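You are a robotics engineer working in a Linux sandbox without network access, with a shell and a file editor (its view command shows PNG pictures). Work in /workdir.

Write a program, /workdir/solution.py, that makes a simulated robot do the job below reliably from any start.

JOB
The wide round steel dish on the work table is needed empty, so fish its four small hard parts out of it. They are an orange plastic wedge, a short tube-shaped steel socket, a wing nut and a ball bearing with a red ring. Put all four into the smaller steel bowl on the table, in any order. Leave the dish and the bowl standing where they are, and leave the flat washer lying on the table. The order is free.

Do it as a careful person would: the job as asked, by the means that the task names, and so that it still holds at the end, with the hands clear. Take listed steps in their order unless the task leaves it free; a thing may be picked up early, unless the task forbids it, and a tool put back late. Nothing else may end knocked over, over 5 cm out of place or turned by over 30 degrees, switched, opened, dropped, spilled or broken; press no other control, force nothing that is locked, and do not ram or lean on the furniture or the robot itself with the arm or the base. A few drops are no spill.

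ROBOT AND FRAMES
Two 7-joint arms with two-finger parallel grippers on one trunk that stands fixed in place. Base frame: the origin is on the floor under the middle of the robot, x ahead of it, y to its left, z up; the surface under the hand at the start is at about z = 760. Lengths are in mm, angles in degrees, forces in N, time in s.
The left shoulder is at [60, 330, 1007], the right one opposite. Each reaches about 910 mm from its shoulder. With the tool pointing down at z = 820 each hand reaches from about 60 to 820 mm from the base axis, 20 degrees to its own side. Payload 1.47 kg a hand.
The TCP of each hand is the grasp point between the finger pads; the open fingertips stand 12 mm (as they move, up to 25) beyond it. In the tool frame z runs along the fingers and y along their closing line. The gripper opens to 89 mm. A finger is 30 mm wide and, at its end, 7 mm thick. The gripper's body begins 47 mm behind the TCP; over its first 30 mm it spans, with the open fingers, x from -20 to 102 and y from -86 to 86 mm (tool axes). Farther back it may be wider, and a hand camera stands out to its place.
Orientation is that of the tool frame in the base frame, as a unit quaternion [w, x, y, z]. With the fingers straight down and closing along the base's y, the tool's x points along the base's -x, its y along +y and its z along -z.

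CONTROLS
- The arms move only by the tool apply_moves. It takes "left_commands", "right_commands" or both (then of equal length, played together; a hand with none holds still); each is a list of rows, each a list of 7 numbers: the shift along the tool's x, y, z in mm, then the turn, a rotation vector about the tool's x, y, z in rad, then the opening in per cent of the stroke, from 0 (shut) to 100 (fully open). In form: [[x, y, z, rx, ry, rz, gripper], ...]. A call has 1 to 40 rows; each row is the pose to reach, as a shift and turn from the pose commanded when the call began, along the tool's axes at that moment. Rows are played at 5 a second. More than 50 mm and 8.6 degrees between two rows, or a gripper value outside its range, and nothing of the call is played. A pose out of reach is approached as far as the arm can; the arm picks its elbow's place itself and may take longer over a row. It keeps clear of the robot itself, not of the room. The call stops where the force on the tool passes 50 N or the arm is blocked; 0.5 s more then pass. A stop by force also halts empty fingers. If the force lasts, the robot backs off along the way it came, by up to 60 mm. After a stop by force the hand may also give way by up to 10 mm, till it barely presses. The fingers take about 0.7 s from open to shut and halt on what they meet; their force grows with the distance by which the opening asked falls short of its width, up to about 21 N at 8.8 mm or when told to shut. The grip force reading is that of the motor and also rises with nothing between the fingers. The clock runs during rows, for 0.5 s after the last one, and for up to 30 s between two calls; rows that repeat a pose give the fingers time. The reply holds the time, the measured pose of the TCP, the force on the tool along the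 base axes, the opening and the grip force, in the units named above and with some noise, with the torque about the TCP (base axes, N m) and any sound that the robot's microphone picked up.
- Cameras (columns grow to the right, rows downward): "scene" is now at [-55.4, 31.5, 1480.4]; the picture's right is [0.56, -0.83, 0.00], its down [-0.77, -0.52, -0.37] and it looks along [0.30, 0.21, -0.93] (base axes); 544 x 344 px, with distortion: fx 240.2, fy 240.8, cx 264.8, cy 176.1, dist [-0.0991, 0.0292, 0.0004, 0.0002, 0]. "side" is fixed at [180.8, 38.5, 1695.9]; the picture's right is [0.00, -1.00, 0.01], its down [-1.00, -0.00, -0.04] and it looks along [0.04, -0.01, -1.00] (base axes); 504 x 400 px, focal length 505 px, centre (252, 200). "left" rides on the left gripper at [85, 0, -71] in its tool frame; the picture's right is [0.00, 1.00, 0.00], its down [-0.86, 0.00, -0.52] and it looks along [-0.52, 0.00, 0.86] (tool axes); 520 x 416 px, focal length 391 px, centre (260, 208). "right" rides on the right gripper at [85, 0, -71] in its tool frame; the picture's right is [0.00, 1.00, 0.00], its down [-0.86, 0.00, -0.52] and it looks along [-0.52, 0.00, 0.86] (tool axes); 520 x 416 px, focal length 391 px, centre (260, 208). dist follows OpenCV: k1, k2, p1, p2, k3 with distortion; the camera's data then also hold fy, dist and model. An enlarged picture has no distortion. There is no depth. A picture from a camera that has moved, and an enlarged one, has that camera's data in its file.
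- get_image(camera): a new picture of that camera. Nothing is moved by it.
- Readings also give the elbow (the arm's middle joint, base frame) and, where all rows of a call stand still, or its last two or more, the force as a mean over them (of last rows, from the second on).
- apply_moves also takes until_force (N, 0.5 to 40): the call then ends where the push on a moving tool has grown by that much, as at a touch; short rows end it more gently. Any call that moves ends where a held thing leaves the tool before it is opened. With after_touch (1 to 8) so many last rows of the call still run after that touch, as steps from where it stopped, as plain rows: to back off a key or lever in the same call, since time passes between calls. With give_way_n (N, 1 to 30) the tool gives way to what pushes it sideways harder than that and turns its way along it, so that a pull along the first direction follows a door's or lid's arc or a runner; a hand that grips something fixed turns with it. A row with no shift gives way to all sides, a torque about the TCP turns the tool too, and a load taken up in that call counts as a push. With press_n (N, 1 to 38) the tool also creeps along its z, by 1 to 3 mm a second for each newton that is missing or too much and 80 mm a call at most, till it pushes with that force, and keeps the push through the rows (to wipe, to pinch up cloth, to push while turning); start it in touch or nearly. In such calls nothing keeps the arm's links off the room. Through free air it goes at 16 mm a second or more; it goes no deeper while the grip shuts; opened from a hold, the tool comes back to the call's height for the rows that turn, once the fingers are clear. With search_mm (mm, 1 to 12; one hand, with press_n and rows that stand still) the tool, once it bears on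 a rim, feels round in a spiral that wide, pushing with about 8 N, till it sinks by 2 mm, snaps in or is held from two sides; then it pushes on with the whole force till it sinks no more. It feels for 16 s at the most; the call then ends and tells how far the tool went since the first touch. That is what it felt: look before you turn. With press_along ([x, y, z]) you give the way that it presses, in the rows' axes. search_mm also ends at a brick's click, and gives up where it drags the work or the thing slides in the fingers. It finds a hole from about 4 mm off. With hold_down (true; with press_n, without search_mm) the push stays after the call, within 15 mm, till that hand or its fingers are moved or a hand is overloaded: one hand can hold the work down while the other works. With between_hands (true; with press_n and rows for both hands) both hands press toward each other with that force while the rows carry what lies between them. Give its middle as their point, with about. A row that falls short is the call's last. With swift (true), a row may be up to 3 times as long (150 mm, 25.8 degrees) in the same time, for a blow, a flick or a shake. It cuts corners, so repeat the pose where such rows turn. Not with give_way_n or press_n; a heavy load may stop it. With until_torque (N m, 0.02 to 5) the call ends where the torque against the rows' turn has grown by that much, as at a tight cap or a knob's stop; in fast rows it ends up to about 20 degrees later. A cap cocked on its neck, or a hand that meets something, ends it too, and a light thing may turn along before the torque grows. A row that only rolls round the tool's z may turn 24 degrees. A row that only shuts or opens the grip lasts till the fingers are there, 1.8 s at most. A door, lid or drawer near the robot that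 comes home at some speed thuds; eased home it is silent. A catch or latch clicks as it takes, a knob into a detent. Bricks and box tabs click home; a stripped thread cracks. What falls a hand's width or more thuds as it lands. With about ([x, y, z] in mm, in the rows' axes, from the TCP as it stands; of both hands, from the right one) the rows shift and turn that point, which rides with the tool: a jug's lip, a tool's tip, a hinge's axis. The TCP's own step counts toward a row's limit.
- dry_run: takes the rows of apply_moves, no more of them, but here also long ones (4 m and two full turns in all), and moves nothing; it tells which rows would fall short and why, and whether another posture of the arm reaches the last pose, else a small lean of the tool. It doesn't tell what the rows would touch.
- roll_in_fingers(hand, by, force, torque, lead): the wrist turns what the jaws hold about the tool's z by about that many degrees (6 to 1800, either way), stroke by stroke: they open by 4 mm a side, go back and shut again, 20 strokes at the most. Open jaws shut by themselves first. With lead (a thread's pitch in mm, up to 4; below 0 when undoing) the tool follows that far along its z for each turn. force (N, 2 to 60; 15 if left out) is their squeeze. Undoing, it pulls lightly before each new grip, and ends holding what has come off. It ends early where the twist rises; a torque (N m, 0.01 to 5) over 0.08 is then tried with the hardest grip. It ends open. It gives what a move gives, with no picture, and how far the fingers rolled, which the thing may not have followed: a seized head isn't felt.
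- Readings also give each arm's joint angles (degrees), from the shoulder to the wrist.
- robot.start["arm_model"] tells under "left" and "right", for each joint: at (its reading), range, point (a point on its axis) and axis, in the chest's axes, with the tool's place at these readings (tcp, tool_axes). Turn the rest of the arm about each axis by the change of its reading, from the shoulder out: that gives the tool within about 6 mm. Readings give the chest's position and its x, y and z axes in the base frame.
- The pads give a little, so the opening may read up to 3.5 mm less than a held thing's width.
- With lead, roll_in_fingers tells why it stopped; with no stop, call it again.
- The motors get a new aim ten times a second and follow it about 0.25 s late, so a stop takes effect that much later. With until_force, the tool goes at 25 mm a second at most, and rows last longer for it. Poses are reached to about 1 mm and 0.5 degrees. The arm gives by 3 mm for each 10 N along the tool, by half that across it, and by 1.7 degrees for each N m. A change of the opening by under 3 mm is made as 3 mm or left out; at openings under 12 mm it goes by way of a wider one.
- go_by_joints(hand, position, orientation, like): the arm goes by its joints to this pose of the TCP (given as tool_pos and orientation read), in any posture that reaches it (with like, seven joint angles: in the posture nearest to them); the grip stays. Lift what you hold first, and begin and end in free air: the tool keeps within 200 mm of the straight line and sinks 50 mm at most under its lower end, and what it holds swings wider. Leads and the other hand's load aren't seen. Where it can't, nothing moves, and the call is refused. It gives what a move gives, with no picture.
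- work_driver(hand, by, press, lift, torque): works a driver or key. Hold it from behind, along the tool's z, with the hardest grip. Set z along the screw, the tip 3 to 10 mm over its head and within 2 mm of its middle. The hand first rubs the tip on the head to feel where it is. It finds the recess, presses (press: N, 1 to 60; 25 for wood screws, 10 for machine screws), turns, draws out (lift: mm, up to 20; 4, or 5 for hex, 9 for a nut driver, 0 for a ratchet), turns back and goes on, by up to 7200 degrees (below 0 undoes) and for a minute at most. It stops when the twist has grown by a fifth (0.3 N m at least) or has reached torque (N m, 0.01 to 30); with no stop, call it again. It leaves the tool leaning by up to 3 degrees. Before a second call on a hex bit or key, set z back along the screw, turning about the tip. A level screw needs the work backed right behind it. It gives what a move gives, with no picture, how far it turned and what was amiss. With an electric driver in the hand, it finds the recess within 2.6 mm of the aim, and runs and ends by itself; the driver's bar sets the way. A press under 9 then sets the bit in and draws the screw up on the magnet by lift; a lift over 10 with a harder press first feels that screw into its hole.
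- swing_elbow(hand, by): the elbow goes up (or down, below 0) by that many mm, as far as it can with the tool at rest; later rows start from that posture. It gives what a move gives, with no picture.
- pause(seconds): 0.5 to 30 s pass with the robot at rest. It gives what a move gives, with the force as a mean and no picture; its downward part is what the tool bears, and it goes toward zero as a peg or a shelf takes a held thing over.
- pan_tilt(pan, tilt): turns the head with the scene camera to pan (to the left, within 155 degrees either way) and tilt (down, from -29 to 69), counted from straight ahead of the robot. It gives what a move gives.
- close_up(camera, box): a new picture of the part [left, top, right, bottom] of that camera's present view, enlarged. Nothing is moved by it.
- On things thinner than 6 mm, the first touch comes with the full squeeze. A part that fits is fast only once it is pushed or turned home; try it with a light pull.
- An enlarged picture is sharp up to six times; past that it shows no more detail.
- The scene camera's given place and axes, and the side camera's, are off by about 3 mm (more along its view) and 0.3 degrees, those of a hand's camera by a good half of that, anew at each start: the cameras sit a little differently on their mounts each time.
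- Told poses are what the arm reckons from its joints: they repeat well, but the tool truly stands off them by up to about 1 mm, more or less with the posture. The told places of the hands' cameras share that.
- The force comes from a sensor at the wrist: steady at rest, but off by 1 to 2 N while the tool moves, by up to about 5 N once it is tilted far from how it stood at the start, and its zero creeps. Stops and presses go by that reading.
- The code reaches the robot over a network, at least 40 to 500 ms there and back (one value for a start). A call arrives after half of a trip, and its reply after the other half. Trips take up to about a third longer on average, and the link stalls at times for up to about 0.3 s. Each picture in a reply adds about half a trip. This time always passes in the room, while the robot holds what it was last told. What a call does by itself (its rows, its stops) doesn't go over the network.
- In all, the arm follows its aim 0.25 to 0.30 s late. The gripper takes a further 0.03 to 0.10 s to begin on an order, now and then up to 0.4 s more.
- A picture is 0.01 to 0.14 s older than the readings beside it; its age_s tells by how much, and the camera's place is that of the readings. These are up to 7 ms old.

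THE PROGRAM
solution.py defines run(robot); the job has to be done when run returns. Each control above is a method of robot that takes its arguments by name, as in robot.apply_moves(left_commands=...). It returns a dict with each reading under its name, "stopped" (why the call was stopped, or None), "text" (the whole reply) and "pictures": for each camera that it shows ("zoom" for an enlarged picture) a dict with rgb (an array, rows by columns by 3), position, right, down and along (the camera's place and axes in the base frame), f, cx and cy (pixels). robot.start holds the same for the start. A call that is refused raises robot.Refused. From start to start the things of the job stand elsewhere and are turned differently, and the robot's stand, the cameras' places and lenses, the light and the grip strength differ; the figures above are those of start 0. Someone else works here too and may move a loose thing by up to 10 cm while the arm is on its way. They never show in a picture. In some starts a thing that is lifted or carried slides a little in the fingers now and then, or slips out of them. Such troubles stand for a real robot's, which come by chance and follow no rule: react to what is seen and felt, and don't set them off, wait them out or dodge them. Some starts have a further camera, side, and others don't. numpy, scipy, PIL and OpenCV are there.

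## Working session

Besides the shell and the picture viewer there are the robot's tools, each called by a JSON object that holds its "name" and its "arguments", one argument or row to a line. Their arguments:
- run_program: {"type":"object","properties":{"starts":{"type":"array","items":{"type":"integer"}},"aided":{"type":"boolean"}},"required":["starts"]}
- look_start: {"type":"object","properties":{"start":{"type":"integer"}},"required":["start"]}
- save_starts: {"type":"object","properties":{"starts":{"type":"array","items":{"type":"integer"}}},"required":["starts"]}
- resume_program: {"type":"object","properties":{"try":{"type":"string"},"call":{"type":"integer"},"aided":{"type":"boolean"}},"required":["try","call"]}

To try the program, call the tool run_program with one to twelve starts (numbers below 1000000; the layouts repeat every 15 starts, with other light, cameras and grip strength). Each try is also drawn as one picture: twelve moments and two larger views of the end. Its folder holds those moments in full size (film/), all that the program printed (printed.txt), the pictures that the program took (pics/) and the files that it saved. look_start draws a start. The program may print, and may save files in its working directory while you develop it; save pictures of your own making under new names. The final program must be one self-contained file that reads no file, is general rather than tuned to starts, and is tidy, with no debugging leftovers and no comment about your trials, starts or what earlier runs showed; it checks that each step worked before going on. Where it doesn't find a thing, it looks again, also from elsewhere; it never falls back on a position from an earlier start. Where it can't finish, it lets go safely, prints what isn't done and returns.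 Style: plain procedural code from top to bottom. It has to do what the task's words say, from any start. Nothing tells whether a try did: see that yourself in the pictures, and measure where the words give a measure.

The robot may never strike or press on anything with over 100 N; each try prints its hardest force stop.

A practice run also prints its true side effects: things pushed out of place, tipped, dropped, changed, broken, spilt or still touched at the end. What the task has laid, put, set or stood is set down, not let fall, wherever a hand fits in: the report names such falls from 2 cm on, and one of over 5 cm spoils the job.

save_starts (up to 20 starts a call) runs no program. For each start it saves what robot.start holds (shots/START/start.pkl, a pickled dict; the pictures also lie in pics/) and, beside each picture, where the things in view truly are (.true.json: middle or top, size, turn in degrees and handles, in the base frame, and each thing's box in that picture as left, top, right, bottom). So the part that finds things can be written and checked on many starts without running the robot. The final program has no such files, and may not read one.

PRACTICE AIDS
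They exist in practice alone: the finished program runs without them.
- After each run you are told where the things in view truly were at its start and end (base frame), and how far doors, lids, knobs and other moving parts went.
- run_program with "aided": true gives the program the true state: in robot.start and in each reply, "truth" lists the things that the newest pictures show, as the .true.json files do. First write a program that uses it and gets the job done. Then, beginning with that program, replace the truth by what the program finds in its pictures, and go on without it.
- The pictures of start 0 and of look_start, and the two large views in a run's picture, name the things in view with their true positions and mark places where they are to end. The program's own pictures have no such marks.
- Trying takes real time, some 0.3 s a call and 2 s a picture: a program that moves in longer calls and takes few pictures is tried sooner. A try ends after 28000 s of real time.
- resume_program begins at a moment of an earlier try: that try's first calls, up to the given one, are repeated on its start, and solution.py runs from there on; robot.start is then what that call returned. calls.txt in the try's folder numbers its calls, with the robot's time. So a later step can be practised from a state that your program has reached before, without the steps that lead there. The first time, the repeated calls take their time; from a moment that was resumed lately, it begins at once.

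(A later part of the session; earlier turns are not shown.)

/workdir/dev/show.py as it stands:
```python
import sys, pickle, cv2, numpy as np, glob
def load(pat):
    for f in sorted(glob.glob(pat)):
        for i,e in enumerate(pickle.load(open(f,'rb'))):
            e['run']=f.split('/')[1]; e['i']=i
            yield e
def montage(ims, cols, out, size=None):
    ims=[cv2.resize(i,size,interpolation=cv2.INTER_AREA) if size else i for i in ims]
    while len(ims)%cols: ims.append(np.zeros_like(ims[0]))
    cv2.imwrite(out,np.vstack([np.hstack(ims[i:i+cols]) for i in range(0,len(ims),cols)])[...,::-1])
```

View /workdir/view/g.png

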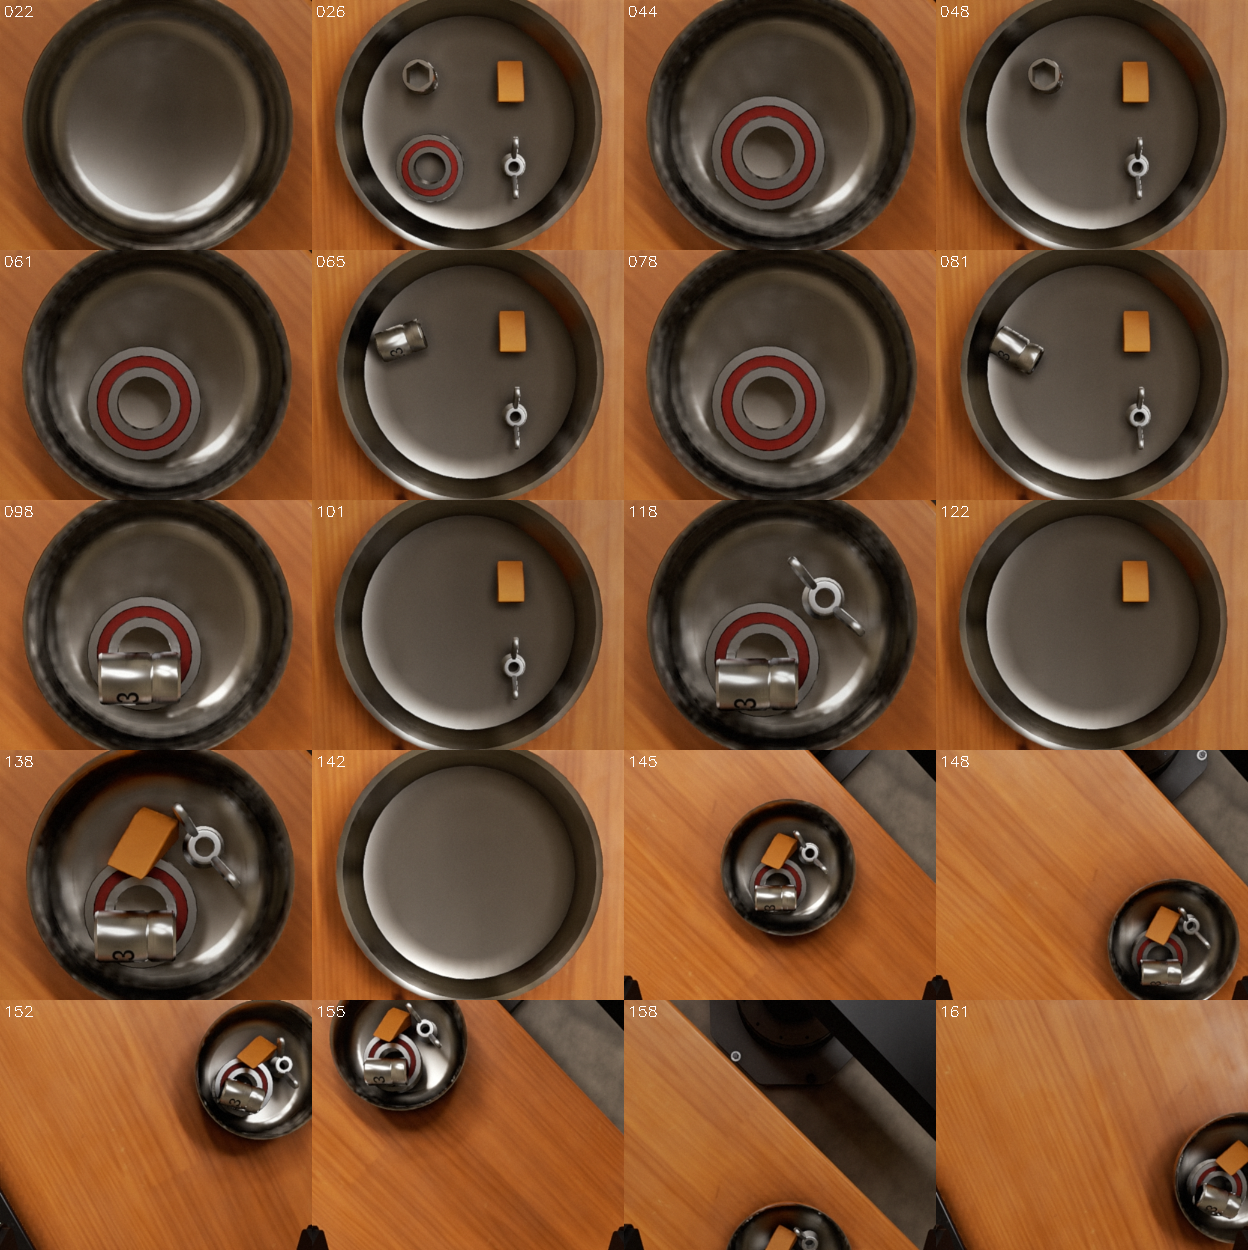

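```bash
cd /workdir && cat > solution.py <<'E'
def run(robot):
    s = robot.start
    print({k: s[k] for k in ("clock", "stopped", "left_tool_pos", "left_finger_gap", "left_grip_force", "left_ft_force") if k in s})
    print(s["text"][:300])
E
for r in runs/018_start2* runs/019_start*; do echo $r zooms $(ls $r/pics | grep -c 'zoom.png'); done
```

```text
runs/018_start20 zooms 12
runs/018_start21 zooms 10
runs/018_start22 zooms 10
runs/018_start23 zooms 12
runs/018_start24 zooms 10
runs/019_start25 zooms 10
runs/019_start26 zooms 10
runs/019_start27 zooms 24
runs/019_start28 zooms 10
runs/019_start29 zooms 10
runs/019_start30 zooms 10
runs/019_start31 zooms 10
runs/019_start32 zooms 10
runs/019_start33 zooms 12
runs/019_start34 zooms 10
```

{"name": "resume_program", "arguments": {
  "try": "019_start27",
  "call": 42
}}

```text
start 27: the program ran to its end; ended at 88 s after 0 calls; force stops 0; side effects: socket is still touched; picture: runs/020_start27/film.png
truly, at the start (base frame, mm): printed wedge middle [394.0, -61.0, 775.0], turned -90.0 degrees; magnetic parts bowl middle [332.0, 284.0, 777.0], turned -85.0 degrees; socket middle [448.0, -62.0, 785.0], turned -90.0 degrees; wing nut middle [392.0, -8.0, 781.0], turned -90.0 degrees; ball bearing middle [444.0, -8.0, 777.0], turned -90.0 degrees; sorting dish middle [420.0, -34.0, 781.0], turned -90.0 degrees; washer middle [380.0, -254.0, 761.0], turned -90.0 degrees; open key middle [568.0, -270.0, 820.0], slid to -0.0 (shut 0.0, open 3.0); close key middle [568.0, -303.0, 820.0], slid to -0.0 (shut 0.0, open 3.0); kitchen scale tare button middle [564.0, 215.0, 779.0], slid to -0.0 (shut 0.0, open 2.0); cycle key middle [568.0, -336.0, 820.0], slid to -0.0 (shut 0.0, open 3.0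); mode switch middle [570.0, -376.0, 823.0], slid to 0.0 (shut 0.0, open 16.0); claw driver middle [590.0, -330.0, 788.0], turned -90.0 degrees; driver power switch middle [612.0, -376.0, 823.0], slid to 0.0 (shut 0.0, open 16.0); motor plug middle [661.0, 90.0, 768.0], turned -90.0 degrees
truly, at the end (base frame, mm): printed wedge middle [394.0, -61.0, 775.0], turned -90.0 degrees; magnetic parts bowl middle [332.0, 284.0, 777.0], turned -85.0 degrees; socket middle [449.0, -62.0, 785.0], turned -90.0 degrees; wing nut middle [392.0, -8.0, 781.0], turned -90.0 degrees; ball bearing middle [342.0, 288.0, 777.0], turned -120.0 degrees; sorting dish middle [420.0, -34.0, 781.0], turned -90.0 degrees; washer middle [380.0, -254.0, 761.0], turned -90.0 degrees; open key middle [568.0, -270.0, 820.0], slid to -0.0 (shut 0.0, open 3.0); motor plug middle [661.0, 90.0, 768.0], turned -90.0 degrees; close key middle [568.0, -303.0, 820.0], slid to -0.0 (shut 0.0, open 3.0); motor lead middle [742.0, -56.0, 763.0]; cycle key middle [568.0, -336.0, 820.0], slid to -0.0 (shut 0.0, open 3.0); kitchen scale tare button middle [564.0, 215.0, 779.0], slid to -0.0 (shut 0.0, open 2.0); claw driver middle [590.0, -330.0, 788.0], turned -90.0 degrees; mode switch middle [570.0, -376.0, 823.0], slid to 0.0 (shut 0.0, open 16.0); wooden test cylinder middle [730.0, -255.0, 815.0], turned -90.0 degrees
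truly, parts that move: open key slides from 0 (shut) to 3 (open) mm: -0 at the start, -0 to -0 on the way, -0 at the end; close key slides from 0 (shut) to 3 (open) mm: -0 at the start, -0 to -0 on the way, -0 at the end; kitchen scale tare button slides from 0 (shut) to 2 (open) mm: -0 at the start, -0 to -0 on the way, -0 at the end; cycle key slides from 0 (shut) to 3 (open) mm: -0 at the start, -0 to -0 on the way, -0 at the end; mode switch slides from 0 (shut) to 16 (open) mm: 0 at the start, 0 to 0 on the way, 0 at the end; driver power switch slides from 0 (shut) to 16 (open) mm: 0 at the start, 0 to 0 on the way, 0 at the end
{'clock': 88.3, 'stopped': None, 'left_tool_pos': [449.0, -61.3, 813.6], 'left_finger_gap': 19.2, 'left_grip_force': 27.2, 'left_ft_force': [0.2, 0.3, 0.3]}
clock: 88.3
left_tool_pos: [449.0, -61.3, 813.6]
left_orientation: [0.0, 0.907, -0.421, 0.0]
left_ft_force: [0.2, 0.3, 0.3]
left_mean force: [0.22, 0.23, 0.22]
left_moment: [-0.06, 0.05, 0.0]
left_finger_gap: 19.2
left_grip_force: 27.2
left_joint angles: [48.2, 26.5, -3.3, 108.2, 2.1, 45.4, -6.1]
le
```

{"name": "resume_program", "arguments": {
  "try": "019_start27",
  "call": 43
}}

```text
start 27: the program ran to its end; ended at 90 s after 0 calls; force stops 0; side effects: socket is still touched; picture: runs/021_start27/film.png
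truly, at the start (base frame, mm): printed wedge middle [394.0, -61.0, 775.0], turned -90.0 degrees; magnetic parts bowl middle [332.0, 284.0, 777.0], turned -85.0 degrees; socket middle [448.0, -62.0, 785.0], turned -90.0 degrees; wing nut middle [392.0, -8.0, 781.0], turned -90.0 degrees; ball bearing middle [444.0, -8.0, 777.0], turned -90.0 degrees; sorting dish middle [420.0, -34.0, 781.0], turned -90.0 degrees; washer middle [380.0, -254.0, 761.0], turned -90.0 degrees; open key middle [568.0, -270.0, 820.0], slid to -0.0 (shut 0.0, open 3.0); close key middle [568.0, -303.0, 820.0], slid to -0.0 (shut 0.0, open 3.0); kitchen scale tare button middle [564.0, 215.0, 779.0], slid to -0.0 (shut 0.0, open 2.0); cycle key middle [568.0, -336.0, 820.0], slid to -0.0 (shut 0.0, open 3.0); mode switch middle [570.0, -376.0, 823.0], slid to 0.0 (shut 0.0, open 16.0); claw driver middle [590.0, -330.0, 788.0], turned -90.0 degrees; driver power switch middle [612.0, -376.0, 823.0], slid to 0.0 (shut 0.0, open 16.0); motor plug middle [661.0, 90.0, 768.0], turned -90.0 degrees
truly, at the end (base frame, mm): printed wedge middle [394.0, -61.0, 775.0], turned -90.0 degrees; magnetic parts bowl middle [332.0, 284.0, 777.0], turned -85.0 degrees; socket middle [449.0, -62.0, 830.0], turned -91.0 degrees; wing nut middle [392.0, -8.0, 781.0], turned -90.0 degrees; ball bearing middle [342.0, 288.0, 777.0], turned -120.0 degrees; sorting dish middle [420.0, -34.0, 781.0], turned -90.0 degrees; washer middle [380.0, -254.0, 761.0], turned -90.0 degrees; open key middle [568.0, -270.0, 820.0], slid to -0.0 (shut 0.0, open 3.0); close key middle [568.0, -303.0, 820.0], slid to -0.0 (shut 0.0, open 3.0); motor plug middle [661.0, 90.0, 768.0], turned -90.0 degrees; cycle key middle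 [568.0, -336.0, 820.0], slid to -0.0 (shut 0.0, open 3.0); motor lead middle [742.0, -56.0, 763.0]; kitchen scale tare button middle [564.0, 215.0, 779.0], slid to -0.0 (shut 0.0, open 2.0); claw driver middle [590.0, -330.0, 788.0], turned -90.0 degrees; mode switch middle [570.0, -376.0, 823.0], slid to 0.0 (shut 0.0, open 16.0); wooden test cylinder middle [730.0, -255.0, 815.0], turned -90.0 degrees
truly, parts that move: open key slides from 0 (shut) to 3 (open) mm: -0 at the start, -0 to -0 on the way, -0 at the end; close key slides from 0 (shut) to 3 (open) mm: -0 at the start, -0 to -0 on the way, -0 at the end; kitchen scale tare button slides from 0 (shut) to 2 (open) mm: -0 at the start, -0 to -0 on the way, -0 at the end; cycle key slides from 0 (shut) to 3 (open) mm: -0 at the start, -0 to -0 on the way, -0 at the end; mode switch slides from 0 (shut) to 16 (open) mm: 0 at the start, 0 to 0 on the way, 0 at the end; driver power switch slides from 0 (shut) to 16 (open) mm: 0 at the start, 0 to 0 on the way, 0 at the end
{'clock': 90.2, 'stopped': None, 'left_tool_pos': [449.3, -61.7, 858.6], 'left_finger_gap': 19.2, 'left_grip_force': 28.1, 'left_ft_force': [-0.1, 0.6, 0.2]}
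clock: 90.2
left_tool_pos: [449.3, -61.7, 858.6]
left_orientation: [0.0, 0.906, -0.424, 0.0]
left_ft_force: [-0.1, 0.6, 0.2]
left_moment: [-0.09, -0.01, 0.0]
left_finger_gap: 19.2
left_grip_force: 28.1
left_joint angles: [48.0, 22.4, -3.1, 106.2, 1.5, 51.5, -6.1]
left_elbow: [169.0, 212.9, 1257.8]
r
```

{"name": "resume_program", "arguments": {
  "try": "019_start27",
  "call": 56
}}

```text
start 27: the program ran to its end; ended at 118 s after 0 calls; force stops 0; side effects: none; picture: runs/022_start27/film.png
truly, at the start (base frame, mm): printed wedge middle [394.0, -61.0, 775.0], turned -90.0 degrees; magnetic parts bowl middle [332.0, 284.0, 777.0], turned -85.0 degrees; socket middle [448.0, -62.0, 785.0], turned -90.0 degrees; wing nut middle [392.0, -8.0, 781.0], turned -90.0 degrees; ball bearing middle [444.0, -8.0, 777.0], turned -90.0 degrees; sorting dish middle [420.0, -34.0, 781.0], turned -90.0 degrees; washer middle [380.0, -254.0, 761.0], turned -90.0 degrees; open key middle [568.0, -270.0, 820.0], slid to -0.0 (shut 0.0, open 3.0); close key middle [568.0, -303.0, 820.0], slid to -0.0 (shut 0.0, open 3.0); kitchen scale tare button middle [564.0, 215.0, 779.0], slid to -0.0 (shut 0.0, open 2.0); cycle key middle [568.0, -336.0, 820.0], slid to -0.0 (shut 0.0, open 3.0); mode switch middle [570.0, -376.0, 823.0], slid to 0.0 (shut 0.0, open 16.0); claw driver middle [590.0, -330.0, 788.0], turned -90.0 degrees; driver power switch middle [612.0, -376.0, 823.0], slid to 0.0 (shut 0.0, open 16.0); motor plug middle [661.0, 90.0, 768.0], turned -90.0 degrees
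truly, at the end (base frame, mm): printed wedge middle [394.0, -61.0, 775.0], turned -90.0 degrees; magnetic parts bowl middle [332.0, 284.0, 777.0], turned -85.0 degrees; socket middle [456.0, -51.0, 785.0], turned -104.0 degrees; wing nut middle [392.0, -8.0, 781.0], turned -90.0 degrees; ball bearing middle [342.0, 288.0, 777.0], turned -120.0 degrees; sorting dish middle [420.0, -34.0, 781.0], turned -90.0 degrees; washer middle [380.0, -254.0, 761.0], turned -90.0 degrees; open key middle [568.0, -270.0, 820.0], slid to -0.0 (shut 0.0, open 3.0); motor plug middle [661.0, 90.0, 768.0], turned -90.0 degrees; close key middle [568.0, -303.0, 820.0], slid to -0.0 (shut 0.0, open 3.0); kitchen scale tare button middle [564.0, 215.0, 779.0], slid to -0.0 (shut 0.0, open 2.0); motor lead middle [742.0, -56.0, 763.0]; cycle key middle [568.0, -336.0, 820.0], slid to -0.0 (shut 0.0, open 3.0); claw driver middle [590.0, -330.0, 788.0], turned -90.0 degrees; wooden test cylinder middle [730.0, -255.0, 815.0], turned -90.0 degrees; mode switch middle [570.0, -376.0, 823.0], slid to 0.0 (shut 0.0, open 16.0)
truly, parts that move: open key slides from 0 (shut) to 3 (open) mm: -0 at the start, -0 to -0 on the way, -0 at the end; close key slides from 0 (shut) to 3 (open) mm: -0 at the start, -0 to -0 on the way, -0 at the end; kitchen scale tare button slides from 0 (shut) to 2 (open) mm: -0 at the start, -0 to -0 on the way, -0 at the end; cycle key slides from 0 (shut) to 3 (open) mm: -0 at the start, -0 to -0 on the way, -0 at the end; mode switch slides from 0 (shut) to 16 (open) mm: 0 at the start, 0 to 0 on the way, 0 at the end; driver power switch slides from 0 (shut) to 16 (open) mm: 0 at the start, 0 to 0 on the way, 0 at the end
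{'clock': 117.3, 'stopped': None, 'left_tool_pos': [455.9, -49.7, 824.9], 'left_finger_gap': 40.8, 'left_grip_force': 0.1, 'left_ft_force': [0.2, 0.0, -0.3]}
clock: 117.3
left_tool_pos: [455.9, -49.7, 824.9]
left_orientation: [0.002, 0.966, -0.257, 0.002]
left_ft_force: [0.2, 0.0, -0.3]
left_moment: [-0.01, 0.04, 0.0]
left_finger_gap: 40.8
left_grip_force: 0.1
left_joint angles: [28.2, 25.6, 17.0, 108.9, -10.0, 46.6, 20.7]
left_elbow: [204.0, 234.9, 1248
```

```bash
cd /workdir && cp main.py solution.py && cmp solution.py runs/019_start27/solution.py && echo same-as-tried; python - <<'E'
import sys,glob,cv2,numpy as np
sys.path.insert(0,'dev')
from show import montage
from PIL import Image
ims=[]
for r in ('018_start20','018_start23','019_start33'):
    fs=sorted(glob.glob('runs/%s/pics/*zoom*.png'%r))
    for f in fs[1::2]+[fs[-2]]:
        im=cv2.resize(np.array(Image.open(f).convert('RGB')),(200,160)); cv2.putText(im,r[-2:]+' '+f.split('/')[-1][:3],(3,14),0,0.45,(255,255,255),1); ims.append(im)
montage(ims,7,'view/g.png')
E
for r in 018_start20 018_start23 019_start33; do echo $r; awk '{printf "%s:%s(%.1f) ", $1, substr($4,1,2), $2-p; p=$2}' runs/$r/calls.txt; echo; done
```

```text
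same-as-tried
018_start20
1:go(1.9) 2:go(6.4) 3:pa(1.5) 4:ge(0.4) 5:go(2.7) 6:ap(1.9) 7:ge(0.4) 8:ap(1.8) 9:ge(0.4) 10:ap(2.9) 11:ge(0.4) 12:ap(5.6) 13:sw(1.6) 14:ge(0.4) 15:ap(3.8) 16:ge(0.6) 17:cl(0.7) 18:ap(4.7) 19:sw(1.2) 20:ge(0.4) 21:cl(0.6) 22:ap(8.0) 23:ge(0.4) 24:ap(3.3) 25:ap(1.9) 26:ap(1.7) 27:ap(4.5) 28:ge(0.4) 29:ap(4.7) 30:ap(1.4) 31:ap(2.0) 32:ap(3.1) 33:ge(0.3) 34:cl(0.7) 35:ap(6.3) 36:ge(0.5) 37:cl(0.6) 38:ap(9.1) 39:ge(0.4) 40:ap(3.4) 41:ge(0.4) 42:cl(0.6) 43:ap(5.5) 44:ge(0.5) 45:cl(0.5) 46:ap(10.1) 47:ge(0.4) 48:ap(2.5) 49:ap(1.4) 50:ap(1.7) 51:ap(4.3) 52:ge(0.4) 53:ap(4.7) 54:ap(1.6) 55:ap(1.7) 56:ap(3.5) 57:sw(1.5) 58:ge(0.4) 59:cl(0.6) 60:ap(6.3) 61:ge(0.4) 62:cl(0.6) 63:ap(7.2) 64:sw(1.2) 65:ge(0.4) 66:ap(3.3) 67:ap(1.4) 68:ap(1.8) 69:ap(4.2) 70:ge(0.4) 71:ap(4.0) 72:ap(1.3) 73:ap(2.0) 74:ap(3.6) 75:sw(1.6) 76:ge(0.4) 77:cl(0.6) 78:ap(6.7) 79:sw(1.2) 80:ge(0.4) 81:cl(0.7) 82:ap(7.0) 83:sw(1.4) 84:ge(0.4) 85:ap(3.4) 86:ap(1.3) 87:ap(1.7) 88:ap(4.7) 89:ge(0.4) 90:ap(3.7) 91:ap(1.3) 92:ap(1.8) 93:ap(3.5) 94:sw(1.7) 95:ge(0.4) 96:cl(0.7) 97:ap(6.9) 98:sw(1.3) 99:ge(0.5) 100:cl(0.6) 
018_start23
1:go(2.1) 2:go(6.3) 3:pa(1.6) 4:ge(0.3) 5:go(2.8) 6:ap(2.3) 7:sw(1.2) 8:ge(0.3) 9:ap(2.3) 10:ge(0.4) 11:ap(2.8) 12:sw(1.2) 13:ge(0.3) 14:ap(5.5) 15:sw(1.6) 16:ge(0.3) 17:ap(3.7) 18:ge(0.3) 19:cl(0.6) 20:ap(4.9) 21:sw(1.2) 22:ge(0.3) 23:cl(0.5) 24:ap(8.9) 25:ge(0.4) 26:ap(3.2) 27:ap(1.9) 28:ap(1.7) 29:ap(4.2) 30:ge(0.4) 31:ap(4.5) 32:ap(1.3) 33:ap(1.9) 34:ap(2.8) 35:ge(0.4) 36:cl(0.5) 37:ap(5.4) 38:ge(0.3) 39:cl(0.5) 40:ap(8.6) 41:ge(0.4) 42:ap(2.4) 43:ap(1.3) 44:ap(1.8) 45:ap(4.2) 46:ge(0.3) 47:ap(4.5) 48:ap(1.3) 49:ap(1.7) 50:ap(2.4) 51:ge(0.4) 52:cl(0.5) 53:ap(6.6) 54:ge(0.3) 55:cl(0.6) 56:ap(8.4) 57:ge(0.4) 58:ap(2.8) 59:sw(1.2) 60:ge(0.4) 61:cl(0.5) 62:ap(5.8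) 63:ge(0.3) 64:cl(0.6) 65:ap(7.7) 66:sw(1.2) 67:ge(0.3) 68:ap(3.3) 69:ap(1.2) 70:ap(1.7) 71:ap(3.7) 72:ge(0.3) 73:ap(3.9) 74:ap(1.4) 75:ap(1.6) 76:ap(1.9) 77:sw(1.2) 78:ge(0.3) 79:cl(0.5) 80:ap(5.6) 81:sw(1.3) 82:ge(0.3) 83:cl(0.6) 84:ap(6.5) 85:sw(1.8) 86:ge(0.4) 87:ap(3.3) 88:ap(1.3) 89:ap(1.7) 90:ap(4.0) 91:ge(0.4) 92:ap(3.6) 93:ap(1.2) 94:ap(1.8) 95:ap(3.6) 96:sw(1.3) 97:ge(0.3) 98:cl(0.5) 99:ap(7.4) 100:sw(1.3) 101:ge(0.3) 102:cl(0.6) 
019_start33
1:go(2.6) 2:go(2.6) 3:pa(1.2) 4:ge(0.2) 5:go(3.0) 6:ap(2.8) 7:ge(0.2) 8:ap(0.9) 9:ge(0.2) 10:ap(2.5) 11:ge(0.1) 12:ap(5.1) 13:ge(0.1) 14:ap(3.7) 15:sw(1.4) 16:ge(0.1) 17:cl(0.3) 18:ap(3.9) 19:ge(0.2) 20:cl(0.2) 21:ap(8.5) 22:ge(0.1) 23:ap(2.9) 24:ap(1.1) 25:ap(1.4) 26:ap(2.7) 27:ge(0.1) 28:ap(4.2) 29:ap(1.1) 30:ap(1.7) 31:ap(2.4) 32:ge(0.2) 33:cl(0.2) 34:ap(5.2) 35:ge(0.1) 36:cl(0.3) 37:ap(9.4) 38:ge(0.1) 39:ap(2.5) 40:sw(1.0) 41:ge(0.1) 42:cl(0.2) 43:ap(4.4) 44:ge(0.1) 45:cl(0.2) 46:ap(8.9) 47:ge(0.1) 48:ap(3.0) 49:ap(1.0) 50:ap(1.5) 51:ap(2.2) 52:ge(0.1) 53:ap(4.2) 54:ap(1.0) 55:ap(1.5) 56:ap(1.5) 57:sw(1.0) 58:ge(0.1) 59:cl(0.2) 60:ap(5.0) 61:ge(0.1) 62:cl(0.2) 63:ap(6.7) 64:ge(0.2) 65:ap(3.0) 66:ap(1.0) 67:ap(1.5) 68:ap(2.4) 69:ge(0.1) 70:ap(3.5) 71:ap(1.1) 72:ap(1.5) 73:ap(1.6) 74:sw(1.0) 75:ge(0.1) 76:cl(0.2) 77:ap(4.4) 78:ge(0.1) 79:cl(0.2) 80:ap(5.7) 81:ge(0.1) 82:ap(3.2) 83:ap(1.0) 84:ap(1.5) 85:ap(3.6) 86:ge(0.1) 87:ap(3.3) 88:ap(1.0) 89:ap(1.5) 90:ap(3.8) 91:sw(1.8) 92:ge(0.3) 93:cl(0.2) 94:ap(5.4) 95:ge(0.1) 96:cl(0.2) 
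```

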